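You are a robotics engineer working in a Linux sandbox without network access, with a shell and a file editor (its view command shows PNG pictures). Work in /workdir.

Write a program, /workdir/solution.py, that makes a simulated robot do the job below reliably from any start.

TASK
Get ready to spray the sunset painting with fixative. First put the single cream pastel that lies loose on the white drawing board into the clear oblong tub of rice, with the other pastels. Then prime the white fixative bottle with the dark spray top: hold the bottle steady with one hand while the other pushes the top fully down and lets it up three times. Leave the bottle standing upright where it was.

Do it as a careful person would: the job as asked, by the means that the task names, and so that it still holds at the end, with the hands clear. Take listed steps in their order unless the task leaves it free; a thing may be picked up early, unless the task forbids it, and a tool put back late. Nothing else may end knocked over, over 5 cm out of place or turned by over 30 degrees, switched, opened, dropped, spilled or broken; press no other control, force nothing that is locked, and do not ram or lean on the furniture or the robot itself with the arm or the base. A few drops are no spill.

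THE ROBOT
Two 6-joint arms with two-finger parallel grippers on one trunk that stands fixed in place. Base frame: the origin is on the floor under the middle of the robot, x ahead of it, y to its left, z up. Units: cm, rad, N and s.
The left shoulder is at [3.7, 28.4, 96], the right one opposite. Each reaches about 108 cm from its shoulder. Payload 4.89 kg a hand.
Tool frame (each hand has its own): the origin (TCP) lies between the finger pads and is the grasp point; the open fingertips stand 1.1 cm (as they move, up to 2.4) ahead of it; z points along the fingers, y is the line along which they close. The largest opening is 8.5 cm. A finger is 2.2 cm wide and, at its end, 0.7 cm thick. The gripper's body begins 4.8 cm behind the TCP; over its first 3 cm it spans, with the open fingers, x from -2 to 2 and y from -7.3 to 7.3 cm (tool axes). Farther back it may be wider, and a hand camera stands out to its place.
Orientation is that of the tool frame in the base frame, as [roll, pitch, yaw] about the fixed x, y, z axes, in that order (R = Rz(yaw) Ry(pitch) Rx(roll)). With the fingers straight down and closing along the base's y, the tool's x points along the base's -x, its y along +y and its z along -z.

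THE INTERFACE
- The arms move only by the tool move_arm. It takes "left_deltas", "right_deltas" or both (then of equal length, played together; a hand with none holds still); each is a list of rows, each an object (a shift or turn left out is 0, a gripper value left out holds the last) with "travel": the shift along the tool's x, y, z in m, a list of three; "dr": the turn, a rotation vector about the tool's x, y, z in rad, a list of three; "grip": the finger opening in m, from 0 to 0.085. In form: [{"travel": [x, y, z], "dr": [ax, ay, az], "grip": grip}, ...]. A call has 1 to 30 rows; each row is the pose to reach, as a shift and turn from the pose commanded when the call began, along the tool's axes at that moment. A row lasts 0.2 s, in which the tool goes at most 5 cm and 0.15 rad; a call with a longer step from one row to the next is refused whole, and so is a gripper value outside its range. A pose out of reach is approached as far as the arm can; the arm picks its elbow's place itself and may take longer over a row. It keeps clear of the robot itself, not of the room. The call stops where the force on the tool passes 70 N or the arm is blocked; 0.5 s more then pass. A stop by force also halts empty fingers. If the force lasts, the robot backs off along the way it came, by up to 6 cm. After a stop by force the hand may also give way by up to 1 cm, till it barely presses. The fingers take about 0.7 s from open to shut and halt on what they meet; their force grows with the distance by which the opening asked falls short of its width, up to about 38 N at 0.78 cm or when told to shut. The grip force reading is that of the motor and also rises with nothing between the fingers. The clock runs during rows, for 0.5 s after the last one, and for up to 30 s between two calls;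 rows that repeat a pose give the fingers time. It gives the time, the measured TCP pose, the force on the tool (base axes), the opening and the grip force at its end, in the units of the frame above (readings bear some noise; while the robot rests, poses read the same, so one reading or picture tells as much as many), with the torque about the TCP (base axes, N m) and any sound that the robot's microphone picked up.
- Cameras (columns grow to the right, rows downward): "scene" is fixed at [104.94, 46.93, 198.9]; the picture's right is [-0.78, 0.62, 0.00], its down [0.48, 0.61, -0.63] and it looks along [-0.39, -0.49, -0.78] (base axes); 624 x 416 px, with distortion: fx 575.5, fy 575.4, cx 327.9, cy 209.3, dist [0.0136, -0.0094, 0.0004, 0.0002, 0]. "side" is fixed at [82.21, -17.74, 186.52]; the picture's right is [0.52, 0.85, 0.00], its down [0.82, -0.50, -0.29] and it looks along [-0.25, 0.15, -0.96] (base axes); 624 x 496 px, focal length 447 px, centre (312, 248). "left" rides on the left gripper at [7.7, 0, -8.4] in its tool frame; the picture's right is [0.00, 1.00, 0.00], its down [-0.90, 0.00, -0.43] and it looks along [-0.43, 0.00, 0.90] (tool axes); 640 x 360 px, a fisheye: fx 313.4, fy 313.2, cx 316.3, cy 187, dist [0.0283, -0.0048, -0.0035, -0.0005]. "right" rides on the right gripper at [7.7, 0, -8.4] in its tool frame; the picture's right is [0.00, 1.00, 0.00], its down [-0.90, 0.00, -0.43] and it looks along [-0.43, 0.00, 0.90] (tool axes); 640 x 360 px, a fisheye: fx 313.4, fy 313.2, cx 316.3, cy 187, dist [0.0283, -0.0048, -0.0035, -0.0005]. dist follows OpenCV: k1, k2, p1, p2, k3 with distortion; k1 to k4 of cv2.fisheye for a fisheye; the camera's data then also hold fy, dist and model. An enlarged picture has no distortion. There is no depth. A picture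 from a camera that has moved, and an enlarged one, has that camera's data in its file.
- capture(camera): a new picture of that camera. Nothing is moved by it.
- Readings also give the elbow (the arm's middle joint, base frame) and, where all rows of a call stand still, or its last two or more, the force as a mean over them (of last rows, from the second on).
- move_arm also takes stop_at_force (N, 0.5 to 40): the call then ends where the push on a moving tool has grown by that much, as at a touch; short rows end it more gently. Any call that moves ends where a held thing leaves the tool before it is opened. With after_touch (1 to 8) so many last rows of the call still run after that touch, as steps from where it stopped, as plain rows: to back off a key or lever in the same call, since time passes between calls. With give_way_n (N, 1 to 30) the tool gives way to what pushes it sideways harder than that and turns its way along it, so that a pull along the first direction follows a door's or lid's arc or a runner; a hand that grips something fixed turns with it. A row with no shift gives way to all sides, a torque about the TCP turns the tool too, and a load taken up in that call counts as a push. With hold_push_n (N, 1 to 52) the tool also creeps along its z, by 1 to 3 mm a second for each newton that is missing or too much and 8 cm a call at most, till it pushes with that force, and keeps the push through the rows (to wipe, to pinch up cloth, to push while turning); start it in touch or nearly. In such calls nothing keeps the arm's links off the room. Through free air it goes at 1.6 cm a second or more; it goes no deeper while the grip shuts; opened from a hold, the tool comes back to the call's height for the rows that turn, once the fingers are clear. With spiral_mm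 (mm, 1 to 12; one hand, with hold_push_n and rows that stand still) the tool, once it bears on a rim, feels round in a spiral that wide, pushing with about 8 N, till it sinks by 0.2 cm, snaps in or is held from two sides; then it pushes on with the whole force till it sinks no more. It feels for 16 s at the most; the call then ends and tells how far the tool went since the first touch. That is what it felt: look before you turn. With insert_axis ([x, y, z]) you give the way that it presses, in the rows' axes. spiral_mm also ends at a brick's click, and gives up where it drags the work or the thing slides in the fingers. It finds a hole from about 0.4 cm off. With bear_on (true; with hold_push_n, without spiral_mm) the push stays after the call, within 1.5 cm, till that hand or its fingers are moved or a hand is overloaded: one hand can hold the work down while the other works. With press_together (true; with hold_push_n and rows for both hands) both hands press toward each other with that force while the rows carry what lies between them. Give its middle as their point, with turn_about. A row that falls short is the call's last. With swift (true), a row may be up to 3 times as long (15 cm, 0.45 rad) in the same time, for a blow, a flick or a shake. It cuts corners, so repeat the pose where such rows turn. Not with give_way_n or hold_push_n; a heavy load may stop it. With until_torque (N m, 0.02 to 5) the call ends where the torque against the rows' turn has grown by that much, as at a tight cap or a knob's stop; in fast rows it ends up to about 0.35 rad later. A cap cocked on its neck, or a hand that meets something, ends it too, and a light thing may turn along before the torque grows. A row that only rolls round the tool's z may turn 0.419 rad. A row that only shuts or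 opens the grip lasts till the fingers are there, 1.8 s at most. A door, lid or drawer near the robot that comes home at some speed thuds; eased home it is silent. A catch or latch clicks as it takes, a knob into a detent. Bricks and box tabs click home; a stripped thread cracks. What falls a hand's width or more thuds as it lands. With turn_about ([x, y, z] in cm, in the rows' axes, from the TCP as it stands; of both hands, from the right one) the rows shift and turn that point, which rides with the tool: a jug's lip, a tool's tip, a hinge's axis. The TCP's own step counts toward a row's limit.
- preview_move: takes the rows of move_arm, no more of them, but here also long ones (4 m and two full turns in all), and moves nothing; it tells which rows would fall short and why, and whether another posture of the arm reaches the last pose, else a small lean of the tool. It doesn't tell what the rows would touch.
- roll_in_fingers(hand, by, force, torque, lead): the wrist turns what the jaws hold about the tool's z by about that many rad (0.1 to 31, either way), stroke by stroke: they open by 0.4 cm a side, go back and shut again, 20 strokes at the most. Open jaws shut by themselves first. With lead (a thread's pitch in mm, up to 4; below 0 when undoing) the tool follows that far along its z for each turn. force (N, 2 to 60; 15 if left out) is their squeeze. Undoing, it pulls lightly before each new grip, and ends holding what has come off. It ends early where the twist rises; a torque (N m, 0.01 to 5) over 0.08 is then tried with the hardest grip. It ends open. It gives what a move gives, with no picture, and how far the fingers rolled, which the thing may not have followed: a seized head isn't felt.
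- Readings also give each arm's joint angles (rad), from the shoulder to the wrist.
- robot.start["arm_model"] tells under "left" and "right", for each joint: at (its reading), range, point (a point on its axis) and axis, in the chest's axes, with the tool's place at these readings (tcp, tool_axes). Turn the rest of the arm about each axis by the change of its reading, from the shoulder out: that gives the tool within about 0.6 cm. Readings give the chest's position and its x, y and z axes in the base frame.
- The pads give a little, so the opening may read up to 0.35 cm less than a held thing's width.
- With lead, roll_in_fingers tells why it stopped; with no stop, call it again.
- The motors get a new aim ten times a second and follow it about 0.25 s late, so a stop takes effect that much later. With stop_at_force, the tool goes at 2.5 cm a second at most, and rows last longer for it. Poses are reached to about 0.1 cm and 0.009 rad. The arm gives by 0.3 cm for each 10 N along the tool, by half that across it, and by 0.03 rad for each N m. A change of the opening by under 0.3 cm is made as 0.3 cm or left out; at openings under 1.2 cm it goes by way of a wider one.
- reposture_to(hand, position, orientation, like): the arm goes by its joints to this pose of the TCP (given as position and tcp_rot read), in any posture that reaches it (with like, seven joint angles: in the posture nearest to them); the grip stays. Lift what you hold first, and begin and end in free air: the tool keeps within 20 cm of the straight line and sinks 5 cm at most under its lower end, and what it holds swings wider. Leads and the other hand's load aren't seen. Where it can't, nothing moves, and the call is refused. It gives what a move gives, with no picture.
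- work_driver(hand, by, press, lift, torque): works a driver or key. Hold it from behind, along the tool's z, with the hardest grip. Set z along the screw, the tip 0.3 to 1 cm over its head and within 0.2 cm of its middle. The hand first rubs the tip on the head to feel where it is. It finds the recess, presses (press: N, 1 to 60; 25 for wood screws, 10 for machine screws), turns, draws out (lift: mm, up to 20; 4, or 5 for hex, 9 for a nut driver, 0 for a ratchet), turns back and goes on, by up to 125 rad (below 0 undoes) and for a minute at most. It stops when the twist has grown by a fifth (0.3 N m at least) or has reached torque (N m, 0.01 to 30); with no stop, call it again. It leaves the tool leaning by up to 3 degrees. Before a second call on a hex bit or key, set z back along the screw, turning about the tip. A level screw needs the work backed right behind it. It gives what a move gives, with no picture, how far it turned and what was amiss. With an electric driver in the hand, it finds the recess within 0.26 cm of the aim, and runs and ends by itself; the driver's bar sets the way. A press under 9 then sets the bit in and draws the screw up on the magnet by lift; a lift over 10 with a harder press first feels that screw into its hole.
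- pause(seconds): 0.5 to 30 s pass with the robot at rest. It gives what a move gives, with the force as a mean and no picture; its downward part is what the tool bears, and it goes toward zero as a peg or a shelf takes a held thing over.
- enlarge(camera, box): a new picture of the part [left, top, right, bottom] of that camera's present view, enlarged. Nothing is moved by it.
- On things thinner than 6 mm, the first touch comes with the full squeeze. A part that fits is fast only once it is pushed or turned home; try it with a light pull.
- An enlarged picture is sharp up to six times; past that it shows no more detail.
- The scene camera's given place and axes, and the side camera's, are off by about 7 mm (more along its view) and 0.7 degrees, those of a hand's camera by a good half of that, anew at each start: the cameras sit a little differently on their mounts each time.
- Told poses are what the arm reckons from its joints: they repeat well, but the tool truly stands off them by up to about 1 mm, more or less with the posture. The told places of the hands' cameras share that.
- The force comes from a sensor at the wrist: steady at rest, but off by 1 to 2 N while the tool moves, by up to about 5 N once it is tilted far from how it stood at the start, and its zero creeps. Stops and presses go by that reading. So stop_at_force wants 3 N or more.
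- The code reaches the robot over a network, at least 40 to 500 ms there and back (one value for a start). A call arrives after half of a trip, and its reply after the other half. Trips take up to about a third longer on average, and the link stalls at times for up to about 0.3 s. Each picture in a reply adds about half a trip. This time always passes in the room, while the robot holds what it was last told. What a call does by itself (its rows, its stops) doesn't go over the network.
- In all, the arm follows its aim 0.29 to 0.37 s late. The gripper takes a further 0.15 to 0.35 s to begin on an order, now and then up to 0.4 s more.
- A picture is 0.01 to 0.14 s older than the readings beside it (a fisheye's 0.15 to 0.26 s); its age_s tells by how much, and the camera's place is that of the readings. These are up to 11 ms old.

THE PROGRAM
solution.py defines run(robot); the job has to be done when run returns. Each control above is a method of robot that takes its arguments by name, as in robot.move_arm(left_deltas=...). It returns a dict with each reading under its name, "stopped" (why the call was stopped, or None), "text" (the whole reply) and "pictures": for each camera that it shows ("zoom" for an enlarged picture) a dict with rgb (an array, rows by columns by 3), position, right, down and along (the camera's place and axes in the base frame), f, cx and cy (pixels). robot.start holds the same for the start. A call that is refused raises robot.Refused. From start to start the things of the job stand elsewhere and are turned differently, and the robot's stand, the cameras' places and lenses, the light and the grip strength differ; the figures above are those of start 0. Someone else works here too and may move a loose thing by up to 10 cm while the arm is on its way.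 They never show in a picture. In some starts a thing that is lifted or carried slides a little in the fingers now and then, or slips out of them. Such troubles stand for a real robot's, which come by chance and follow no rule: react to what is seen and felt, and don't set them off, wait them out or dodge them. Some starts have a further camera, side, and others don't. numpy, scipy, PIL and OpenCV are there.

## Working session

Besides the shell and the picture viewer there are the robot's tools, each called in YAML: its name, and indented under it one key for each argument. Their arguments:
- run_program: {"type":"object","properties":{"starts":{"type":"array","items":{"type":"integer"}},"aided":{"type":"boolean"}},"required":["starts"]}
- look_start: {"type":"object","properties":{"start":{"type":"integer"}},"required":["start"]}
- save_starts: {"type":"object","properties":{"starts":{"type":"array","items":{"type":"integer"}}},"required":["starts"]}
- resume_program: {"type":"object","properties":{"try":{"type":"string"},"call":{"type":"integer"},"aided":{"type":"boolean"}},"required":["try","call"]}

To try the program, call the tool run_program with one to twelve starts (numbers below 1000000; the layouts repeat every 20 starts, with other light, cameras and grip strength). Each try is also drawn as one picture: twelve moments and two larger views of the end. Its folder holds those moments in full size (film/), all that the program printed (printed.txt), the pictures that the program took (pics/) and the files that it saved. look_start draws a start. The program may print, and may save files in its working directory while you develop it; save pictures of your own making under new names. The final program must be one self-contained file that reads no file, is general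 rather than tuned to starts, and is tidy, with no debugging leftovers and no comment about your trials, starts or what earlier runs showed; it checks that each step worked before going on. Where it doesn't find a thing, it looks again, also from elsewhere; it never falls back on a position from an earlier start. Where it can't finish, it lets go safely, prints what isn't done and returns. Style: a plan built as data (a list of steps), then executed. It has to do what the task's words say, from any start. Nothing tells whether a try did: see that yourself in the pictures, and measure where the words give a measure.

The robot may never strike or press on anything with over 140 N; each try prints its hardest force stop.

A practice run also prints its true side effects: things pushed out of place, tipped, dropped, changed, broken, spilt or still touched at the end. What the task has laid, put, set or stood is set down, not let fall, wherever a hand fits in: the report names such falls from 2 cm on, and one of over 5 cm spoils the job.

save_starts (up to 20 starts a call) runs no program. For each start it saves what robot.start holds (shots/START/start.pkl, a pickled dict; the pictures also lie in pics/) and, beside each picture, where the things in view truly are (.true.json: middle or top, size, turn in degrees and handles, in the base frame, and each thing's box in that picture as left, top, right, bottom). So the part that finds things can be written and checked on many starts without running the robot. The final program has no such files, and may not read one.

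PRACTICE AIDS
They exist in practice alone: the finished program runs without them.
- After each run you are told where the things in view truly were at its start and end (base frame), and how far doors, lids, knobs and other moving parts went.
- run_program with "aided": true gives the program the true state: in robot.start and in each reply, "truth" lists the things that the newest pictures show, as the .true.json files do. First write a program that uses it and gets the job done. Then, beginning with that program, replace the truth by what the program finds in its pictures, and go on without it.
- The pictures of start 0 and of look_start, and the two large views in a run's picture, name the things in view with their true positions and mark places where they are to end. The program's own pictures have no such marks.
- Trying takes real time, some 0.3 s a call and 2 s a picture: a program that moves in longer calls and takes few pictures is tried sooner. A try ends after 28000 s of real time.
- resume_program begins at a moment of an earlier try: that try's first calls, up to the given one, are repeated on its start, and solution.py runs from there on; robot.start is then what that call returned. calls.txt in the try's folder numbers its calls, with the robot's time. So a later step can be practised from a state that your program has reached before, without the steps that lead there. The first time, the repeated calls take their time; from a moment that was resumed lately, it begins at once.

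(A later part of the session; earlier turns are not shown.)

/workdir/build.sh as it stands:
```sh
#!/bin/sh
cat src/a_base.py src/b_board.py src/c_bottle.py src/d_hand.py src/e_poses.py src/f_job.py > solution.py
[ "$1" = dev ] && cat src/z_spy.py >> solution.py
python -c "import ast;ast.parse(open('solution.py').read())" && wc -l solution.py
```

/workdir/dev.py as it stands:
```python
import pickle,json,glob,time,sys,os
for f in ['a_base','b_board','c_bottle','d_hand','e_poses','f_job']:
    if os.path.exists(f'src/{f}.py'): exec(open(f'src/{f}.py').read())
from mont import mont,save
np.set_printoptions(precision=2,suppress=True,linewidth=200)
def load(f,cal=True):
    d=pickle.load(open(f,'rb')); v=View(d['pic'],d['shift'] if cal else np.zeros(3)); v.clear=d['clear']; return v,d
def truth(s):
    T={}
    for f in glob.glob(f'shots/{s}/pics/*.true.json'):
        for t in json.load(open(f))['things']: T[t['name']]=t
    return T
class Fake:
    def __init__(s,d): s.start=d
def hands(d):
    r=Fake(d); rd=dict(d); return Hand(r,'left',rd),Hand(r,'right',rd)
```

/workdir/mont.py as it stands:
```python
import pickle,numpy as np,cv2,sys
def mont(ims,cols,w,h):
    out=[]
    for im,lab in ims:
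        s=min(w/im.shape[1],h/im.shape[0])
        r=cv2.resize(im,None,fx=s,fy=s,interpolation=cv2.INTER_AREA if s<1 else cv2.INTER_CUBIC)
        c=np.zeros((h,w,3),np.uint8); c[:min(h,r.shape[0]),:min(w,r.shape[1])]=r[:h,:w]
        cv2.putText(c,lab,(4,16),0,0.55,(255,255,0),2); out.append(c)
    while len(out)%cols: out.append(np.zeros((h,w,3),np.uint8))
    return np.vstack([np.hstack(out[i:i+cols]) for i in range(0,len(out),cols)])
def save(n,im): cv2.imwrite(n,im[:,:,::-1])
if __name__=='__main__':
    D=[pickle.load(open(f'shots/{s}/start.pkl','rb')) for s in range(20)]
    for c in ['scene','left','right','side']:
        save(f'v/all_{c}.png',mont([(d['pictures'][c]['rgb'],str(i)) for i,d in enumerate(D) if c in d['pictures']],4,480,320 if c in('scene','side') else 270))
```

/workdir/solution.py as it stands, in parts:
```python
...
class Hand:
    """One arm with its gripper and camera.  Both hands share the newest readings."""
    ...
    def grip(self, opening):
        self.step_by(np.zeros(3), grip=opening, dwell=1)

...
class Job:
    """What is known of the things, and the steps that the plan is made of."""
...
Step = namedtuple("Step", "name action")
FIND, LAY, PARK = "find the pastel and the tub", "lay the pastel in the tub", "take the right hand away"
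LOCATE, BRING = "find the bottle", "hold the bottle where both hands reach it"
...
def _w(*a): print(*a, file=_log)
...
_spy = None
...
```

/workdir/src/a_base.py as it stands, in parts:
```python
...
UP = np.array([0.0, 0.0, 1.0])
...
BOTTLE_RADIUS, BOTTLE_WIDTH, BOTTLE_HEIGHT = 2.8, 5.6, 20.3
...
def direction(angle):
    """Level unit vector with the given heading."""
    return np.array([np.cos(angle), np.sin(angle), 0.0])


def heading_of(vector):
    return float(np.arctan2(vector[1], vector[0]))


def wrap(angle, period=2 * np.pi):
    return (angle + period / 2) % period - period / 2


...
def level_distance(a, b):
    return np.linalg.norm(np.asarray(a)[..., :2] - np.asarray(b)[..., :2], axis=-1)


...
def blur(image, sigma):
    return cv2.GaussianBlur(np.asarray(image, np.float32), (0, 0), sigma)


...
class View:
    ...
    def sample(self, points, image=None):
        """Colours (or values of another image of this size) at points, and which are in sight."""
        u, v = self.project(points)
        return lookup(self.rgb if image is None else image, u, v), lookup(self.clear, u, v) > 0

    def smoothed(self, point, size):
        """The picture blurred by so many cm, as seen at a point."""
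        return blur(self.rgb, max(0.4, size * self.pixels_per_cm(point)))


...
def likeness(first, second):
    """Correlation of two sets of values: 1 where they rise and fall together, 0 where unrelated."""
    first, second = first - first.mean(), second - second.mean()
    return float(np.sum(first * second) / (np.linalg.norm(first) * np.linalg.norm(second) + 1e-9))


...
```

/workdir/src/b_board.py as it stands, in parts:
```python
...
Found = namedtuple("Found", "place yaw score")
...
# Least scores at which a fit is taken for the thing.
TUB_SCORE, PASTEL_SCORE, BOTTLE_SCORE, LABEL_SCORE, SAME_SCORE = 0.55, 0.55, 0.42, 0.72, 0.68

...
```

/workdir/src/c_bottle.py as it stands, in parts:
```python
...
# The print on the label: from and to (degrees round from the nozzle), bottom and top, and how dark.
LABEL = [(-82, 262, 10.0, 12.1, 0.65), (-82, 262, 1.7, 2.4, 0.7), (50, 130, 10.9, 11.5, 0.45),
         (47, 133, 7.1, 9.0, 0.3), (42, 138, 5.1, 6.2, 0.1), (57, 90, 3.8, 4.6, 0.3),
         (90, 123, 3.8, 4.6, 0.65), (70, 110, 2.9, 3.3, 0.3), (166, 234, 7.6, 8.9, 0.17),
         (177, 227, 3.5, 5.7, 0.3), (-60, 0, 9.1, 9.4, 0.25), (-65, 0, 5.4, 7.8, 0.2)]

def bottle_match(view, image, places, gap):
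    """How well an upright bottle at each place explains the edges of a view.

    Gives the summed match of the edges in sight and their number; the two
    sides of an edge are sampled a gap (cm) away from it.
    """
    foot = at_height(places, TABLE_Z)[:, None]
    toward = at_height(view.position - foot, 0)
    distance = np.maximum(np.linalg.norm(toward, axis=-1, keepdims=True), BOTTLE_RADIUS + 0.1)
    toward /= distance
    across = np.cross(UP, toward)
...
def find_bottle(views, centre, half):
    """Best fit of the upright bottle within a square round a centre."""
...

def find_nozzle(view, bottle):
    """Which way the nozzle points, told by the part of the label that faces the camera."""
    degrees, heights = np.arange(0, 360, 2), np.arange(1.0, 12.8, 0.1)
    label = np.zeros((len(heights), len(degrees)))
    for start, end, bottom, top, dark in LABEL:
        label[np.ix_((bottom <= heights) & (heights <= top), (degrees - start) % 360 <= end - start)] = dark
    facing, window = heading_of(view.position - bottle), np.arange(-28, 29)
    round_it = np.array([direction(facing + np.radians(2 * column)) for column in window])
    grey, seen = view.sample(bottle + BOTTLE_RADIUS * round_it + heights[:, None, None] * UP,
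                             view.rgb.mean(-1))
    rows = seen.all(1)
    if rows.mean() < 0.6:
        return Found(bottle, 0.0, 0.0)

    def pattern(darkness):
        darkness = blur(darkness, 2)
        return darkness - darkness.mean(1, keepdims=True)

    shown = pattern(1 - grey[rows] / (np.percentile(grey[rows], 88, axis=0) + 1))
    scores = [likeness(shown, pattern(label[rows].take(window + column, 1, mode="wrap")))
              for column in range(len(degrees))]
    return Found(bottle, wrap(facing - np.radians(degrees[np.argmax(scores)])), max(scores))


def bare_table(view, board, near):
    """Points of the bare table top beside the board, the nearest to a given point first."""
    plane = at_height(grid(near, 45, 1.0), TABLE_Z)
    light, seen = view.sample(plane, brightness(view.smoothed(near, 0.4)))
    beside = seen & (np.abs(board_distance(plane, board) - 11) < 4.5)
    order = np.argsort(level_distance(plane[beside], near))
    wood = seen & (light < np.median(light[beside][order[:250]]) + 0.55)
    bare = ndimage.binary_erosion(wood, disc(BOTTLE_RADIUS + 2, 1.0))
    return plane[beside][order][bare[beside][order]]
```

```bash
cd /workdir; for s in 35 33 36; do echo == $s; grep -h "find_nozzle\|safe_aim" runs/012_start$s/log.txt | head -14; done; grep -h same_as runs/012_*/log.txt; ls runs/012_start35/*l.pkl | head -5
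cat > t7.py <<'EOF'
exec(open('dev.py').read())
ims=[]
for d in ['runs/012_start35','runs/012_start33']:
  for f in sorted(glob.glob(d+'/v*l.pkl'))[1:5]:
    v,D=load(f); T=D['truth']['fixative bottle']; c=find_bottle([v],np.array(T['centre']),1).place
    to=heading_of(v.position-c); n=np.stack([direction(to+a) for a in np.radians(np.arange(-70,70,0.5))]); zs=np.arange(13.5,0,-0.025)
    im,seen=v.sample(c+BOTTLE_RADIUS*n[None]+zs[:,None,None]*UP)
    ims.append(((im*seen[...,None]).astype(np.uint8),f[-16:]))
save('v/a.png',mont(ims,4,300,560))
EOF
python t7.py
```

```text
== 35
    find_nozzle [86.28 29.36 80.  ] 176 (0.67) err [-0.12 -0.04] -4 [0.0s]
    find_nozzle [86.3  29.41 80.  ] 177 (0.50) err [-0.1   0.01] -3 [0.0s]
    find_nozzle [86.51 29.5  80.  ] -171 (0.57) err [0.11 0.1 ] 9 [0.0s]
    find_nozzle [86.17 29.4  80.  ] -179 (0.60) err [-0.23 -0.  ] 1 [0.0s]
    find_nozzle [86.48 29.4  80.  ] -178 (0.41) err [ 0.08 -0.  ] 2 [0.0s]
    find_nozzle [86.48 29.49 80.  ] 175 (0.41) err [0.08 0.09] -5 [0.0s]
    find_nozzle [86.19 29.49 80.  ] -172 (0.55) err [-0.21  0.09] 8 [0.0s]
    find_nozzle [86.53 29.39 80.  ] -158 (0.57) err [ 0.13 -0.01] 22 [0.0s]
    find_nozzle [86.48 29.48 80.  ] 178 (0.53) err [0.08 0.08] -2 [0.0s]
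    find_nozzle [86.33 29.37 80.  ] 179 (0.59) err [-0.07 -0.03] -1 [0.0s]
    find_nozzle [86.53 29.37 80.  ] 176 (0.53) err [ 0.13 -0.03] -4 [0.0s]
    find_nozzle [86.62 29.51 80.  ] -171 (0.61) err [0.22 0.11] 9 [0.0s]
    find_nozzle [86.22 29.37 80.  ] -179 (0.50) err [-0.18 -0.03] 1 [0.0s]
    find_nozzle [86.53 29.42 80.  ] -148 (0.44) err [0.13 0.02] 32 [0.0s]
== 33
    find_nozzle [83.83 27.83 80.  ] 9 (0.89) err [ 0.13 -0.07] -2 [0.0s]
    find_nozzle [83.83 27.83 80.  ] 8 (0.77) err [ 0.13 -0.07] -3 [0.0s]
    find_nozzle [83.83 27.83 80.  ] 12 (0.64) err [ 0.13 -0.07] 1 [0.0s]
    find_nozzle [77.93 13.83 80.  ] 12 (0.58) err [0.13 0.03] 1 [0.0s]
    find_nozzle [77.88 13.83 80.  ] 11 (0.55) err [0.08 0.03] -0 [0.0s]
    safe_aim 0.7152142922584526 [0.0s]
    find_nozzle [77.97 13.69 80.  ] 14 (0.70) err [ 0.17 -0.11] 3 [0.0s]
    find_nozzle [77.97 13.74 80.  ] 47 (0.83) err [0.17 0.04] 3 [0.0s]
    find_nozzle [77.93 13.57 80.  ] 5 (0.84) err [ 0.13 -0.13] 0 [0.0s]
    find_nozzle [77.98 13.72 80.  ] 8 (0.62) err [0.18 0.02] 3 [0.0s]
    find_nozzle [83.83 27.7  80.  ] 5 (0.65) err [ 0.13 -0.  ] 1 [0.0s]
    find_nozzle [83.78 27.75 80.  ] 3 (0.86) err [0.08 0.05] -1 [0.0s]
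== 36
    find_nozzle [92.6 37.  80. ] -54 (0.90) err [0.5 0.2] 1 [0.0s]
    find_nozzle [92.3  36.84 80.  ] -54 (0.68) err [0.2  0.04] 1 [0.0s]
    find_nozzle [92.24 36.84 80.  ] -54 (0.50) err [0.14 0.04] 1 [0.0s]
    find_nozzle [74.39 17.76 80.  ] -52 (0.51) err [0.19 0.06] 4 [0.0s]
    find_nozzle [74.44 17.81 80.  ] -52 (0.50) err [0.24 0.11] 4 [0.0s]
    safe_aim -2.306214523005447 [0.0s]
    find_nozzle [74.59 17.86 80.  ] 0 (0.00) err [ 0.19 -0.14] -62 [0.0s]
    find_nozzle [74.54 18.   80.  ] -118 (0.41) err [0.14 0.  ] 0 [0.0s]
    find_nozzle [74.54 17.95 80.  ] -133 (0.66) err [ 0.24 -0.05] 0 [0.0s]
    find_nozzle [74.54 17.84 80.  ] -129 (0.65) err [ 0.24 -0.16] 4 [0.0s]
    find_nozzle [74.49 17.84 80.  ] -68 (0.58) err [0.19 0.04] 2 [0.0s]
    find_nozzle [74.54 17.79 80.  ] -53 (0.61) err [0.24 0.09] 3 [0.0s]
    find_nozzle [92.05 36.94 80.  ] -53 (0.52) err [0.15 0.04] 3 [0.0s]
    find_nozzle [91.96 36.94 80.  ] -55 (0.89) err [0.06 0.04] 1 [0.0s]
    same_as_mapped True [0.0s]
    same_as_mapped True [0.0s]
    same_as_mapped True [0.0s]
    same_as_mapped True [0.0s]
    same_as_mapped True [0.0s]
    same_as_mapped True [0.0s]
runs/012_start35/v000l.pkl
runs/012_start35/v027l.pkl
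runs/012_start35/v030l.pkl
runs/012_start35/v032l.pkl
runs/012_start35/v034l.pkl
```

View /workdir/v/a.png

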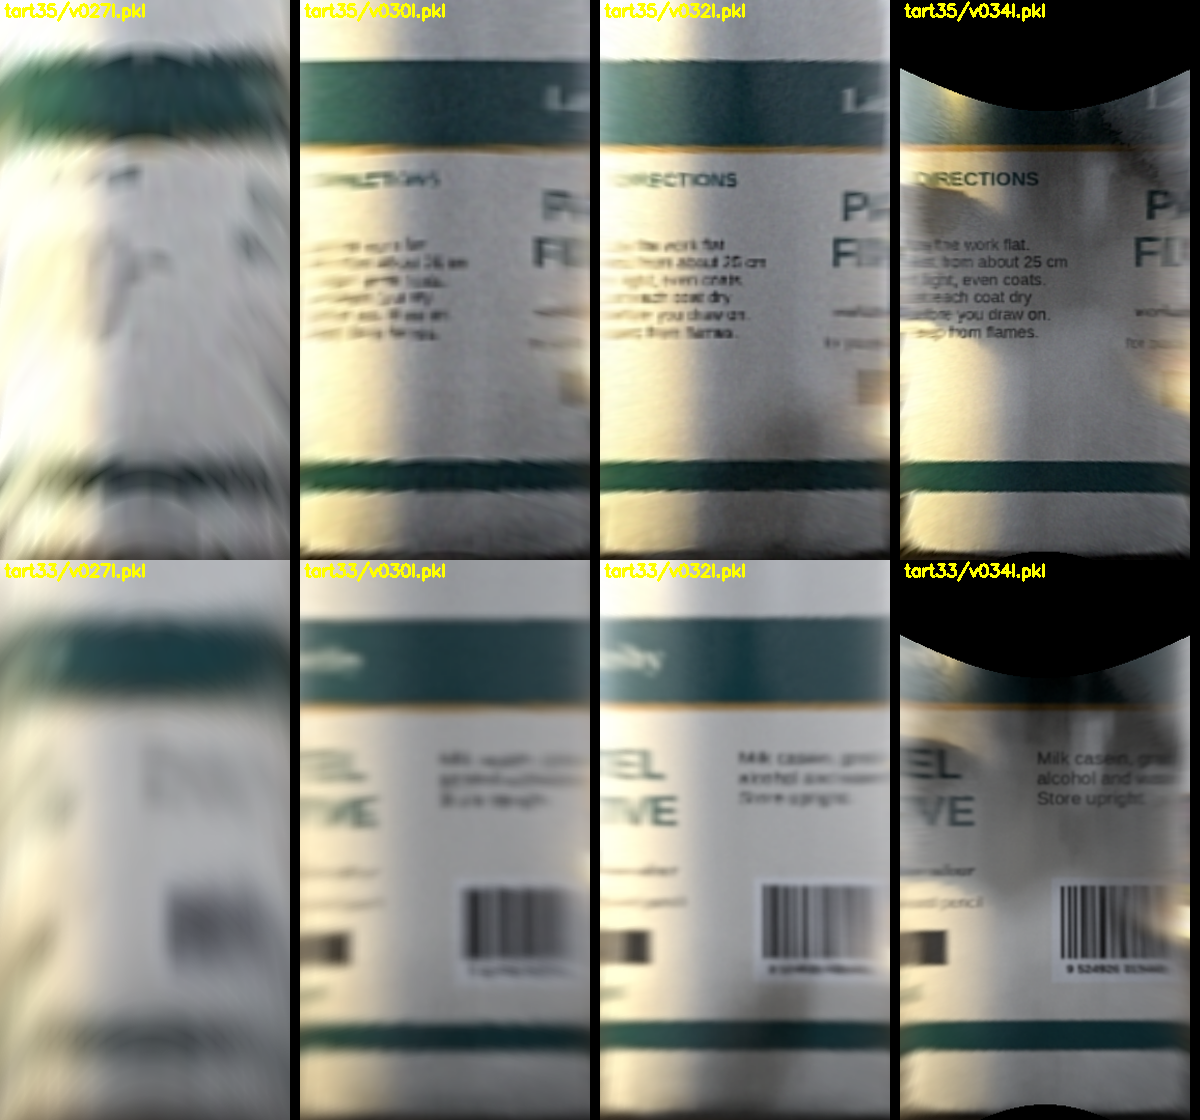

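```bash
cd /workdir; cat > t7.py <<'EOF'
exec(open('dev.py').read())
def fn(view, bottle, mode, W=28):
    degrees, heights = np.arange(0, 360, 2), np.arange(1.0, 12.8, 0.1)
    label = np.zeros((len(heights), len(degrees)))
    for start, end, bottom, top, dark in LABEL:
        label[np.ix_((bottom <= heights) & (heights <= top), (degrees - start) % 360 <= end - start)] = dark
    facing, window = heading_of(view.position - bottle), np.arange(-W, W+1)
    round_it = np.array([direction(facing + np.radians(2 * column)) for column in window])
    grey, seen = view.sample(bottle + BOTTLE_RADIUS * round_it + heights[:, None, None] * UP, view.smoothed(bottle+7*UP,0.04).mean(-1))
    rows = seen.all(1)
    if rows.mean() < 0.6: return 0,0,0
    def pattern(darkness):
        darkness = blur(darkness, 2)
        return darkness - darkness.mean(1, keepdims=True)
    g=grey[rows]
    if mode==0: d=1 - g / (np.percentile(g, 88, axis=0) + 1)
    else: d=1-g/(ndimage.grey_closing(g,(27,1))+1)
    if mode==2:
        keep=heights[rows]<9.7
    else: keep=np.ones(len(d),bool)
    shown = pattern(d[keep])
    scores = np.array([likeness(shown, pattern(label[rows][keep].take(window + column, 1, mode="wrap"))) for column in range(len(degrees))])
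    b=np.argmax(scores); far=np.abs(wrap(degrees-degrees[b],360))>40
    return wrap(facing - np.radians(degrees[b])), scores[b], scores[b]-scores[far].max()
data=[]
for d in sorted(glob.glob('runs/0[01]*_*')):
    fs=sorted(glob.glob(d+'/v*l.pkl'))
    if len(fs)<4: continue
    for f in fs[2:]:
        v,D=load(f); T=D['truth']['fixative bottle']; c=find_bottle([v],np.array(T['centre']),1).place
        dist=level_distance(v.position,c)
        if dist>33: continue
        data.append((v,c,T['yaw'],dist,f))
for mode in (0,1,2):
    R=np.array([(lambda r:(abs(np.degrees(wrap(r[0]-np.radians(y+180)))),r[1],r[2],dist))(fn(v,c,mode)) for v,c,y,dist,f in data])
    for lo,hi in ((25,33),(16,25),(0,16)):
        k=R[(R[:,3]>lo)&(R[:,3]<=hi)]; g=k[k[:,0]<12]; b=k[k[:,0]>=12]
        print(mode,lo,'good',len(g),np.percentile(g[:,1],[0,10,50]),np.percentile(g[:,2],[0,10,50]),'bad',len(b),b[:,1:3].max(0) if len(b) else '')
EOF
python t7.py
```

```text
0 25 good 24 [0.51 0.58 0.9 ] [0.24 0.26 0.55] bad 0 
0 16 good 42 [0.3  0.41 0.84] [0.01 0.17 0.57] bad 5 [0.57 0.39]
0 0 good 58 [0.   0.38 0.56] [0.   0.09 0.28] bad 10 [0.43 0.14]
1 25 good 24 [0.75 0.79 0.92] [0.28 0.5  0.6 ] bad 0 
1 16 good 43 [0.36 0.63 0.92] [0.   0.21 0.66] bad 4 [0.63 0.49]
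1 0 good 58 [0.   0.55 0.62] [0.   0.13 0.42] bad 10 [0.38 0.12]
2 25 good 24 [0.83 0.85 0.92] [0.27 0.41 0.63] bad 0 
2 16 good 45 [0.47 0.81 0.9 ] [0.09 0.21 0.61] bad 2 [0.47 0.07]
2 0 good 63 [0.   0.52 0.76] [0.   0.14 0.47] bad 5 [0. 0.]
```

```bash
cd /workdir; python - <<'EOF'
def sub(f, a, b):
    s=open(f).read(); assert s.count(a)==1, (f,a,s.count(a)); open(f,'w').write(s.replace(a,b))
def between(f, a, z, b):
    s=open(f).read(); i=s.index(a); j=s.index(z,i); open(f,'w').write(s[:i]+b+s[j:])
C='src/c_bottle.py'
between(C,'LABEL = [','\n\ndef bottle_match','''LABEL = [(-82, 262, 1.7, 2.4, 0.7), (47, 133, 7.1, 9.0, 0.3), (42, 138, 5.1, 6.2, 0.1),
         (57, 90, 3.8, 4.6, 0.3), (90, 123, 3.8, 4.6, 0.65), (70, 110, 2.9, 3.3, 0.3),
         (166, 234, 7.6, 8.9, 0.17), (177, 227, 3.5, 5.7, 0.3),
         (-60, 0, 9.1, 9.4, 0.25), (-65, 0, 5.4, 7.8, 0.2)]
''')
between(C,'def find_nozzle(','def bare_table(','''def find_nozzle(view, bottle):
    """Which way the nozzle points, told by the part of the label that faces the camera."""
    degrees, heights = np.arange(0, 360, 2), np.arange(1.0, 9.7, 0.1)
    label = np.zeros((len(heights), len(degrees)))
    for start, end, bottom, top, dark in LABEL:
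        label[np.ix_((bottom <= heights) & (heights <= top), (degrees - start) % 360 <= end - start)] = dark
    facing, window = heading_of(view.position - bottle), np.arange(-28, 29)
    outward = np.array([direction(facing + np.radians(2 * column)) for column in window])
    grey, seen = view.sample(bottle + BOTTLE_RADIUS * outward + heights[:, None, None] * UP,
                             view.smoothed(bottle, 0.04).mean(-1))
    rows = seen.all(1)
    if rows.mean() < 0.7:
        return Found(bottle, 0.0, 0.0)

    def pattern(darkness):
        darkness = blur(darkness, 2)
        return darkness - darkness.mean(1, keepdims=True)

    paper = ndimage.grey_closing(grey[rows], (27, 1), mode="constant")
    shown = pattern(1 - grey[rows] / (paper + 1))
    scores = [likeness(shown, pattern(label[rows].take(window + column, 1, mode="wrap")))
              for column in range(len(degrees))]
    return Found(bottle, wrap(facing - np.radians(degrees[np.argmax(scores)])), max(scores))


''')
sub('src/b_board.py','0.42, 0.72, 0.68','0.42, 0.65, 0.68')
s=open('t7.py').read(); i=s.index('for mode in (0,1,2)')
s=s[:i]+'''def fn(v,c,mode):
    f=find_nozzle(v,c); return f.yaw,f.score,0
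'''+s[i:].replace('(0,1,2)','(0,)')
open('t7.py','w').write(s)
EOF
python t7.py; sed -i 's/, mode="constant")/)/' src/c_bottle.py; python t7.py
```

```text
0 25 good 11 [0.25 0.28 0.36] [0. 0. 0.] bad 13 [0.31 0.  ]
0 16 good 18 [0.24 0.26 0.34] [0. 0. 0.] bad 29 [0.43 0.  ]
0 0 good 34 [0.   0.24 0.39] [0. 0. 0.] bad 34 [0.54 0.  ]
0 25 good 24 [0.82 0.85 0.92] [0. 0. 0.] bad 0 
0 16 good 46 [0.43 0.67 0.9 ] [0. 0. 0.] bad 1 [0.44 0.  ]
0 0 good 63 [0.   0.63 0.77] [0. 0. 0.] bad 5 [0. 0.]
```

```bash
cd /workdir; ./build.sh dev
```

```text
1288 solution.py
```

run_program:
  starts: [55,60,61,62,63,64,67,68,69,70,71,72]
  aided: true

```text
start 55: the program ran to its end; ended at 133 s after 86 calls; force stops 0; side effects: none; picture: runs/013_start55/film.png
truly, at the start (base frame, cm): cream pastel middle [75.4, -11.8, 80.7], turned -118.0 degrees; rice tub middle [83.4, -22.8, 82.8], turned 40.0 degrees; fixative bottle middle [86.4, 29.4, 89.0], turned 0.0 degrees; fixative pump middle [86.4, 29.4, 99.6], slid to -0.0 (shut 0.0, open 0.6)
truly, at the end (base frame, cm): cream pastel middle [77.8, -26.6, 81.7], turned -144.0 degrees; rice tub middle [83.4, -22.8, 82.8], turned 40.0 degrees; fixative bottle middle [85.5, 29.3, 89.0], turned 1.0 degrees; fixative pump middle [85.5, 29.3, 99.6], slid to -0.0 (shut 0.0, open 0.6)
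truly, parts that move: fixative pump slides from 0 (shut) to 6 (open) mm: -0 at the start, -0 to 6 on the way, -0 at the end
Done: the pastel lies in the tub, and the primed bottle stands where it was.

start 60: the program ran to its end; ended at 133 s after 75 calls; force stops 0; side effects: none; picture: runs/013_start60/film.png
truly, at the start (base frame, cm): cream pastel middle [78.0, -9.8, 80.7], turned 0.0 degrees; rice tub middle [80.8, -26.9, 82.8], turned -48.0 degrees; fixative bottle middle [66.5, 8.6, 89.0], turned 87.0 degrees; fixative pump middle [66.5, 8.6, 99.6], slid to -0.0 (shut 0.0, open 0.6)
truly, at the end (base frame, cm): cream pastel middle [77.2, -20.6, 81.7], turned -48.0 degrees; rice tub middle [80.8, -26.9, 82.8], turned -48.0 degrees; fixative bottle middle [66.4, 8.6, 89.0], turned 85.0 degrees; fixative pump middle [66.4, 8.6, 99.6], slid to -0.0 (shut 0.0, open 0.6)
truly, parts that move: fixative pump slides from 0 (shut) to 6 (open) mm: -0 at the start, -0 to 6 on the way, -0 at the end
Done: the pastel lies in the tub, and the primed bottle stands where it was.

start 61: the program ran to its end; ended at 131 s after 79 calls; force stops 0; side effects: none; picture: runs/013_start61/film.png
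truly, at the start (base frame, cm): cream pastel middle [71.9, -18.6, 80.7], turned -96.0 degrees; rice tub middle [82.5, -27.8, 82.8], turned -41.0 degrees; fixative bottle middle [70.1, 13.1, 89.0], turned -139.0 degrees; fixative pump middle [70.1, 13.1, 99.6], slid to -0.0 (shut 0.0, open 0.6)
truly, at the end (base frame, cm): cream pastel middle [82.0, -26.0, 81.4], turned -110.0 degrees; rice tub middle [82.5, -27.8, 82.8], turned -41.0 degrees; fixative bottle middle [70.1, 13.2, 89.0], turned -138.0 degrees; fixative pump middle [70.1, 13.2, 99.6], slid to -0.0 (shut 0.0, open 0.6)
truly, parts that move: fixative pump slides from 0 (shut) to 6 (open) mm: -0 at the start, -0 to 6 on the way, -0 at the end
Done: the pastel lies in the tub, and the primed bottle stands where it was.

start 62: the program ran to its end; ended at 169 s after 94 calls; force stops 0; side effects: none; picture: runs/013_start62/film.png
truly, at the start (base frame, cm): cream pastel middle [78.8, -0.2, 80.7], turned 160.0 degrees; rice tub middle [85.3, -18.5, 82.8], turned -146.0 degrees; fixative bottle middle [91.1, 27.2, 89.0], turned 64.0 degrees; fixative pump middle [91.1, 27.2, 99.6], slid to -0.0 (shut 0.0, open 0.6)
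truly, at the end (base frame, cm): cream pastel middle [87.3, -18.5, 81.7], turned 119.0 degrees; rice tub middle [85.3, -18.5, 82.8], turned -146.0 degrees; fixative bottle middle [91.1, 27.2, 89.0], turned 65.0 degrees; fixative pump middle [91.1, 27.2, 99.6], slid to -0.0 (shut 0.0, open 0.6)
truly, parts that move: fixative pump slides from 0 (shut) to 6 (open) mm: -0 at the start, -0 to 6 on the way, -0 at the end
Done: the pastel lies in the tub, and the primed bottle stands where it was.

start 63: the program ran to its end; ended at 179 s after 89 calls; force stops 0; side effects: none; picture: runs/013_start63/film.png
truly, at the start (base frame, cm): cream pastel middle [65.6, -10.1, 80.7], turned 68.0 degrees; rice tub middle [81.5, -18.2, 82.8], turned 36.0 degrees; fixative bottle middle [89.3, 38.6, 89.0], turned 55.0 degrees; fixative pump middle [89.3, 38.6, 99.6], slid to -0.0 (shut 0.0, open 0.6)
truly, at the end (base frame, cm): cream pastel middle [75.2, -21.8, 81.7], turned 33.0 degrees; rice tub middle [81.5, -18.2, 82.8], turned 36.0 degrees; fixative bottle middle [89.5, 38.6, 89.0], turned 53.0 degrees; fixative pump middle [89.5, 38.6, 99.6], slid to -0.0 (shut 0.0, open 0.6)
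truly, parts that move: fixative pump slides from 0 (shut) to 6 (open) mm: -0 at the start, -0 to 6 on the way, -0 at the end
Done: the pastel lies in the tub, and the primed bottle stands where it was.

start 64: the program ran to its end; ended at 151 s after 89 calls; force stops 0; side effects: none; picture: runs/013_start64/film.png
truly, at the start (base frame, cm): cream pastel middle [71.2, -15.8, 80.7], turned 127.0 degrees; rice tub middle [81.5, -25.9, 82.8], turned 50.0 degrees; fixative bottle middle [80.5, 20.0, 89.0], turned -93.0 degrees; fixative pump middle [80.5, 20.0, 99.6], slid to -0.0 (shut 0.0, open 0.6)
truly, at the end (base frame, cm): cream pastel middle [76.5, -31.3, 81.7], turned 48.0 degrees; rice tub middle [81.5, -25.9, 82.8], turned 50.0 degrees; fixative bottle middle [80.6, 20.2, 89.0], turned -91.0 degrees; fixative pump middle [80.6, 20.2, 99.6], slid to -0.0 (shut 0.0, open 0.6)
truly, parts that move: fixative pump slides from 0 (shut) to 6 (open) mm: -0 at the start, -0 to 6 on the way, -0 at the end
Done: the pastel lies in the tub, and the primed bottle stands where it was.

start 67: the program ran to its end; ended at 154 s after 101 calls; force stops 0; side effects: none; picture: runs/013_start67/film.png
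truly, at the start (base frame, cm): cream pastel middle [77.9, -5.6, 80.7], turned 67.0 degrees; rice tub middle [82.4, -24.4, 82.8], turned -133.0 degrees; fixative bottle middle [81.5, 36.4, 89.0], turned 91.0 degrees; fixative pump middle [81.5, 36.4, 99.6], slid to -0.0 (shut 0.0, open 0.6)
truly, at the end (base frame, cm): cream pastel middle [87.7, -19.5, 81.6], turned 56.0 degrees; rice tub middle [82.4, -24.4, 82.8], turned -133.0 degrees; fixative bottle middle [81.5, 36.3, 89.0], turned 85.0 degrees; fixative pump middle [81.5, 36.3, 99.6], slid to -0.0 (shut 0.0, open 0.6)
truly, parts that move: fixative pump slides from 0 (shut) to 6 (open) mm: -0 at the start, -0 to 6 on the way, -0 at the end
Done: the pastel lies in the tub, and the primed bottle stands where it was.

start 68: the program ran to its end; ended at 132 s after 79 calls; force stops 0; side effects: none; picture: runs/013_start68/film.png
truly, at the start (base frame, cm): cream pastel middle [84.5, -9.2, 80.7], turned 140.0 degrees; rice tub middle [79.8, -22.4, 82.8], turned -67.0 degrees; fixative bottle middle [67.5, 12.8, 89.0], turned 26.0 degrees; fixative pump middle [67.5, 12.8, 99.6], slid to -0.0 (shut 0.0, open 0.6)
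truly, at the end (base frame, cm): cream pastel middle [77.9, -16.2, 81.7], turned -158.0 degrees; rice tub middle [79.8, -22.4, 82.8], turned -67.0 degrees; fixative bottle middle [67.6, 12.9, 89.0], turned 28.0 degrees; fixative pump middle [67.6, 12.9, 99.6], slid to -0.0 (shut 0.0, open 0.6)
truly, parts that move: fixative pump slides from 0 (shut) to 6 (open) mm: -0 at the start, -0 to 6 on the way, -0 at the end
Done: the pastel lies in the tub, and the primed bottle stands where it was.

start 69: the program ran to its end; ended at 123 s after 76 calls; force stops 0; side effects: none; picture: runs/013_start69/film.png
truly, at the start (base frame, cm): cream pastel middle [78.4, -7.8, 80.7], turned -50.0 degrees; rice tub middle [89.3, -18.0, 82.8], turned -147.0 degrees; fixative bottle middle [74.4, 12.6, 89.0], turned -103.0 degrees; fixative pump middle [74.4, 12.6, 99.6], slid to -0.0 (shut 0.0, open 0.6)
truly, at the end (base frame, cm): cream pastel middle [91.6, -18.1, 81.6], turned -30.0 degrees; rice tub middle [89.3, -18.0, 82.8], turned -147.0 degrees; fixative bottle middle [74.4, 12.6, 89.0], turned -102.0 degrees; fixative pump middle [74.4, 12.6, 99.6], slid to -0.0 (shut 0.0, open 0.6)
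truly, parts that move: fixative pump slides from 0 (shut) to 6 (open) mm: -0 at the start, -0 to 6 on the way, -0 at the end
Done: the pastel lies in the tub, and the primed bottle stands where it was.

start 70: the program ran to its end; ended at 158 s after 86 calls; force stops 0; side effects: none; picture: runs/013_start70/film.png
truly, at the start (base frame, cm): cream pastel middle [73.0, -8.6, 80.7], turned -105.0 degrees; rice tub middle [86.6, -14.3, 82.8], turned -153.0 degrees; fixative bottle middle [85.1, 34.4, 89.0], turned 53.0 degrees; fixative pump middle [85.1, 34.4, 99.6], slid to -0.0 (shut 0.0, open 0.6)
truly, at the end (base frame, cm): cream pastel middle [90.4, -14.7, 81.5], turned -165.0 degrees; rice tub middle [86.6, -14.3, 82.8], turned -153.0 degrees; fixative bottle middle [85.2, 34.2, 89.0], turned 52.0 degrees; fixative pump middle [85.2, 34.2, 99.6], slid to -0.0 (shut 0.0, open 0.6)
truly, parts that move: fixative pump slides from 0 (shut) to 6 (open) mm: -0 at the start, -0 to 6 on the way, -0 at the end
Done: the pastel lies in the tub, and the primed bottle stands where it was.

start 71: the program ran to its end; ended at 125 s after 76 calls; force stops 0; side effects: none; picture: runs/013_start71/film.png
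truly, at the start (base frame, cm): cream pastel middle [74.2, -10.4, 80.7], turned -99.0 degrees; rice tub middle [80.9, -21.8, 82.8], turned -136.0 degrees; fixative bottle middle [68.4, 14.9, 89.0], turned -62.0 degrees; fixative pump middle [68.4, 14.9, 99.6], slid to -0.0 (shut 0.0, open 0.6)
truly, at the end (base frame, cm): cream pastel middle [83.2, -21.6, 81.6], turned -114.0 degrees; rice tub middle [80.9, -21.8, 82.8], turned -136.0 degrees; fixative bottle middle [68.4, 15.1, 89.0], turned -61.0 degrees; fixative pump middle [68.4, 15.1, 99.6], slid to -0.0 (shut 0.0, open 0.6)
truly, parts that move: fixative pump slides from 0 (shut) to 6 (open) mm: -0 at the start, -0 to 6 on the way, -0 at the end
Done: the pastel lies in the tub, and the primed bottle stands where it was.

start 72: the program ran to its end; ended at 134 s after 79 calls; force stops 0; side effects: none; picture: runs/013_start72/film.png
truly, at the start (base frame, cm): cream pastel middle [72.4, -7.3, 80.7], turned -96.0 degrees; rice tub middle [85.8, -21.5, 82.8], turned -147.0 degrees; fixative bottle middle [72.2, 14.7, 89.0], turned -96.0 degrees; fixative pump middle [72.2, 14.7, 99.6], slid to -0.0 (shut 0.0, open 0.6)
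truly, at the end (base frame, cm): cream pastel middle [91.6, -20.2, 81.6], turned -46.0 degrees; rice tub middle [85.8, -21.5, 82.8], turned -147.0 degrees; fixative bottle middle [72.2, 14.7, 89.0], turned -94.0 degrees; fixative pump middle [72.2, 14.7, 99.6], slid to -0.0 (shut 0.0, open 0.6)
truly, parts that move: fixative pump slides from 0 (shut) to 6 (open) mm: -0 at the start, -0 to 6 on the way, -0 at the end
Done: the pastel lies in the tub, and the primed bottle stands where it was.
```

```bash
cd /workdir; cat > t8.py <<'EOF'
import pickle,glob,numpy as np,re,sys
for d in sorted(glob.glob(sys.argv[1])):
    try: log=open(d+'/log.txt').read()
    except: continue
    st={t['name']:t for t in pickle.load(open(d+'/start.pkl','rb')).get('truth',[])} if glob.glob(d+'/start.pkl') else {}
    m=re.search(r'## pick up the pastel\n.*\n +(\d+)',log)
    if not m or not st: continue
    n=int(m.group(1)); out=[]
    for f in sorted(glob.glob(d+'/v*r.pkl')):
        k=int(f[-8:-5])
        if k>n: break
        T=pickle.load(open(f,'rb'))['truth']
        for name in ('cream pastel','rice tub','fixative bottle'):
            if name in T and name in st and np.linalg.norm(np.subtract(T[name]['centre'],st[name]['centre']))>0.4: out.append((k,name,st[name]['centre'],T[name]['centre']))
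    # bottle: places after set-down against the hand
    slides=re.findall(r'find_bottle \[\s*([-\d.]+)\s+([-\d.]+).*\n.*\n.*find_nozzle',log)
    print(d[5:],out,[l.strip()[:70] for l in log.split('\n') if l.startswith('!!') or 'heard' in l])
EOF
python t8.py 'runs/0*'; sed -n 1,75p runs/005_start21/log.txt | cut -c1-130
```

```text
005_start21 [] ['!! Again the pastel is not where it was seen', '!! Again the pastel is not where it was seen']
005_start23 [] []
005_start28 [] []
006_start31 [] ['18 36.3 r [83.1, -21.36, 83.54] [1.5, -0.5, 0.7] 0.57 0.1 stopped in r', '!! Again the pastel slipped out of the fingers', '!! Again the pastel lies in the tub']
006_start32 [] []
006_start33 [] ['!! Failure the tub is not where it was seen']
006_start34 [] []
006_start35 [] ['!! Failure the tub is not where it was seen', '27 48.8 r [69.08, -31.84, 82.32] [0.2, -0.1, -0.1] 2.64 0.0  heard:thu', '28 51.1 r [68.98, -31.85, 104.32] [0.5, 0.0, -0.9] 2.64 0.1  heard:thu']
006_start36 [] []
006_start37 [] []
006_start38 [] []
006_start39 [] []
006_start42 [] []
006_start45 [] ['!! Failure the tub is not where it was seen', '27 47.7 r [57.9, -14.95, 82.37] [0.2, -0.3, 0.8] 2.57 0.0  heard:thud,', '28 50.0 r [57.86, -14.97, 104.32] [0.6, 0.0, -0.2] 2.57 0.0  heard:thu']
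006_start50 [] []
012_start31 [] []
012_start33 [] []
012_start35 [] ['!! Again the label does not tell where the nozzle points', '!! Again the label does not tell where the nozzle points', '!! Again the label does not tell where the nozzle points', '!! Again the label does not tell where the nozzle points', '!! Again the label does not tell where the nozzle points', '!! Again the label does not tell where the nozzle points', '!! Again the label does not tell where the nozzle points']
012_start36 [] []
012_start45 [] []
012_start46 [] []
013_start55 [] []
013_start60 [] []
013_start61 [] []
013_start62 [] []
013_start63 [] []
013_start64 [] []
013_start67 [] []
013_start68 [] []
013_start69 [] []
013_start70 [] []
013_start71 [] []
013_start72 [] []
    camera_shift None [0.2s]
    camera_shift None [0.1s]
## survey the table
    find_board 2202 first [[ 67. -22.]] [0.0s]
    find_bottle [69.72 12.87 80.  ] 0 (0.79) err [-0.38 -0.23] -41 [0.4s]
    find_bottle [70.02 13.25 80.  ] 0 (0.75) err [-0.08  0.15] -41 [0.4s]
    find_bottle [70.52 12.98 80.  ] 0 (0.68) err [ 0.42 -0.12] -41 [0.3s]
    find_bottle [70.34 11.52 80.  ] 0 (0.48) err [ 0.24 -1.58] -41 [0.3s]
## check the right camera
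      1 4.3 r [62.54, -27.98, 125.77] [-0.2, 1.6, 1.1] 8.53 0.0 
      2 capture {'camera': 'right'}
    camera_shift [-0.39  0.    0.72] [0.1s]
## find the pastel and the tub
      3 8.7 r [74.33, -24.1, 114.08] [0.5, 0.1, -0.3] 8.53 0.1 
      4 enlarge {'camera': 'right', 'box': [154, 0, 481, 287]}
    find_tub [ 82.71 -27.96  80.85] -42 (0.66) err [ 0.21 -0.16] -1 [0.5s]
    free_spots 489 first [[ 82.71 -26.36  80.85]] [0.0s]
      5 enlarge {'camera': 'right', 'box': [187, 49, 391, 243]}
    find_tub [ 82.71 -27.96  80.85] -42 (0.64) err [ 0.21 -0.16] -1 [0.2s]
    free_spots 491 first [[ 80.31 -21.16  80.85]] [0.0s]
    find_pastel [ 72.11 -18.96  80.2 ] 84 (0.87) err [ 0.21 -0.36] 0 [1.7s]
## aim at the pastel
    choose_grasp [ 71.97 -18.65  82.59] h 294 lean 24 open 3.6 w 1.2 [0.1s]
      6 17.1 r [70.64, -15.64, 89.87] [0.2, 0.4, 0.6] 3.54 0.0 
      7 enlarge {'camera': 'right', 'box': [209, 55, 433, 223]}
    find_pastel [ 71.81 -18.56  80.2 ] 88 (0.89) err [-0.09  0.04] 4 [0.2s]
    choose_grasp [ 71.74 -18.42  82.51] h 298 lean 12 open 3.6 w 1.2 [0.1s]
      8 19.6 r [70.96, -16.93, 90.28] [0.3, 0.6, 0.1] 3.54 0.1 
      9 enlarge {'camera': 'right', 'box': [210, 53, 431, 243]}
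    find_pastel [ 71.81 -18.56  80.2 ] 84 (0.91) err [-0.09  0.04] 0 [0.2s]
    choose_grasp [ 71.67 -18.25  82.59] h 294 lean 24 open 3.6 w 1.2 [0.1s]
      10 22.2 r [70.34, -15.21, 89.93] [0.8, 0.3, 0.5] 3.54 0.0 
      11 enlarge {'camera': 'right', 'box': [210, 55, 433, 222]}
    find_pastel [ 71.81 -18.46  80.2 ] 88 (0.89) err [-0.09  0.14] 4 [0.2s]
    choose_grasp [ 71.74 -18.32  82.51] h 298 lean 12 open 3.6 w 1.2 [0.1s]
      12 24.8 r [70.97, -16.9, 90.39] [0.0, 0.8, -0.3] 3.54 0.0 
      13 enlarge {'camera': 'right', 'box': [210, 51, 431, 240]}
    find_pastel [ 71.81 -18.56  80.2 ] 84 (0.92) err [-0.09  0.04] 0 [0.2s]
    choose_grasp [ 71.67 -18.25  82.59] h 294 lean 24 open 3.6 w 1.2 [0.1s]
      14 27.3 r [70.32, -15.26, 89.86] [0.4, 0.0, 0.3] 3.54 0.0 
      15 enlarge {'camera': 'right', 'box': [210, 55, 434, 223]}
    find_pastel [ 71.81 -18.46  80.2 ] 88 (0.89) err [-0.09  0.14] 4 [0.2s]
!! Again the pastel is not where it was seen
## find the pastel and the tub
      16 31.6 r [69.39, -23.87, 113.95] [0.4, 0.7, -0.6] 8.53 0.1 
      17 enlarge {'camera': 'right', 'box': [151, 0, 479, 289]}
    find_tub [ 82.77 -28.07  80.85] -42 (0.71) err [ 0.27 -0.27] -1 [0.6s]
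    free_spots 489 first [[ 79.97 -21.67  80.85]] [0.0s]
      18 enlarge {'camera': 'right', 'box': [185, 89, 380, 269]}
    find_tub [ 82.77 -28.07  80.85] -42 (0.69) err [ 0.27 -0.27] -1 [0.2s]
    free_spots 488 first [[ 79.97 -21.67  80.85]] [0.0s]
    find_pastel [ 72.07 -18.87  80.2 ] 84 (0.90) err [ 0.17 -0.27] 0 [1.8s]
## aim at the pastel
    choose_grasp [ 71.93 -18.55  82.59] h 294 lean 24 open 3.6 w 1.2 [0.1s]
      19 39.1 r [70.57, -15.71, 89.87] [0.1, 0.6, 0.9] 3.54 0.1 
      20 enlarge {'camera': 'right', 'box': [211, 52, 436, 221]}
    find_pastel [ 71.77 -18.47  80.2 ] 88 (0.91) err [-0.13  0.13] 4 [0.2s]
    choose_grasp [ 71.68 -18.11  82.65] h 283 lean 24 open 3.1 w 1.2 [0.1s]
      21 41.7 r [70.96, -14.93, 89.95] [0.2, 0.3, 0.2] 3.13 0.1 
      22 enlarge {'camera': 'right', 'box': [208, 57, 432, 223]}
    find_pastel [ 71.77 -18.47  80.2 ] 84 (0.91) err [-0.13  0.13] 0 [0.2s]
    choose_grasp [ 71.7  -18.33  82.51] h 294 lean 12 open 3.6 w 1.2 [0.1s]
      23 44.4 r [71.01, -16.84, 90.39] [0.1, 0.5, -0.4] 3.54 0.1 
      24 enlarge {'camera': 'right', 'box': [212, 51, 431, 241]}
    find_pastel [ 71.77 -18.57  80.2 ] 84 (0.93) err [-0.13  0.03] 0 [0.2s]
    choose_grasp [ 71.63 -18.25  82.59] h 294 lean 24 open 3.6 w 1.2 [0.1s]
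      25 47.0 r [70.38, -15.25, 89.83] [0.2, 0.8, 0.2] 3.54 0.0 
      26 enlarge {'camera': 'right', 'box': [207, 55, 432, 224]}
    find_pastel [ 71.77 -18.47  80.2 ] 88 (0.90) err [-0.13  0.13] 4 [0.2s]
    choose_grasp [ 71.68 -18.11  82.65] h 283 lean 24 open 3.1 w 1.2 [0.1s]
      27 50.1 r [70.9, -14.95, 89.96] [0.0, 0.2, 0.1] 3.13 0.0 
      28 enlarge {'camera': 'right', 'box': [209, 56, 434, 221]}
    find_pastel [ 71.77 -18.47  80.2 ] 84 (0.91) err [-0.13  0.13] 0 [0.2s]
!! Again the pastel is not where it was seen
## find the pastel and the tub
```

```bash
cd /workdir; cat > src/z_fault.py <<'EOF'

# ---- development only: injected faults
FAULTS = {78.0: 'pastel', 78.8: 'tub', 65.6: 'dropboard', 71.2: 'droptub', 77.9: 'bottle', 72.4: 'bottlelate', 75.2: 'pastellate', 80.5: 'bottleslip', 70.4: 'tubfar', 71.9: 'dropboard', 78.4: 'bottlefar'}
_done = set()
def _fault(kind):
    if FAULTS.get(round(_spy.truth['cream pastel']['centre'][0], 1) if 'x0' not in _spy.__dict__ else _spy.x0) is None and 'x0' not in _spy.__dict__: return False
    if 'x0' not in _spy.__dict__: _spy.x0 = round(_spy.truth['cream pastel']['centre'][0], 1)
    if FAULTS.get(_spy.x0) == kind and kind not in _done:
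        _done.add(kind); _w('>>> FAULT', kind); print('FAULT', kind); return True
    return False
def _shift_tub(job, d):
    job.tub = job.tub._replace(place=job.tub.place + d); job.rice = job.rice._replace(plane=job.rice.plane + d)
def _before(step):
    def g(job):
        if step.name == 'aim at the pastel' and _fault('pastel'): job.pastel = job.pastel._replace(place=job.pastel.place + (-6, 6, 0))
        if step.name == 'pick up the pastel' and _fault('pastellate'): job.pastel = job.pastel._replace(place=job.pastel.place + (-3, 4, 0))
        if step.name == LAY and _fault('tub'): _shift_tub(job, np.array([2., 3, 0]))
        if step.name == LAY and _fault('tubfar'): _shift_tub(job, np.array([4., 8, 0]))
        if step.name == LAY and _fault('dropboard'): job.right.grip(2.0); job.right.grip(0.95)
        if step.name == BRING and _fault('bottle'): job.bottle = job.bottle + (6, -7, 0)
        if step.name == BRING and _fault('bottlefar'): job.bottle = job.bottle + (9, 3, 0)
        step.action(job)
    return Step(step.name, g)
PLAN = [_before(s) for s in PLAN]
_sam = same_as_mapped
_spd = Job.set_pastel_down
def _spd2(job, pinch):
    if _fault('droptub'): job.right.grip(2.0); job.right.grip(0.95)
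    return _spd(job, pinch)
Job.set_pastel_down = _spd2
_sb = Job.see_bottle
def _sb2(job):
    _sb(job)
    if level_distance(job.left.position, job.bottle) > 14 and _fault('bottlelate'): job.bottle = job.bottle + (-3, 7, 0)
Job.see_bottle = _sb2
_mv = Hand.move
def _mv2(hand, position, axes=None, holding=None, **k):
    if hand.name == 'left' and holding and level_distance(position, hand.position) > 5 and _fault('bottleslip'):
        _mv(hand, (position + hand.position) / 2, axes, holding, **k); hand.grip(6.2); hand.grip(4.6)
    return _mv(hand, position, axes, holding, **k)
Hand.move = _mv2
EOF
./build.sh dev; cat src/z_fault.py >> solution.py
```

```text
1288 solution.py
```

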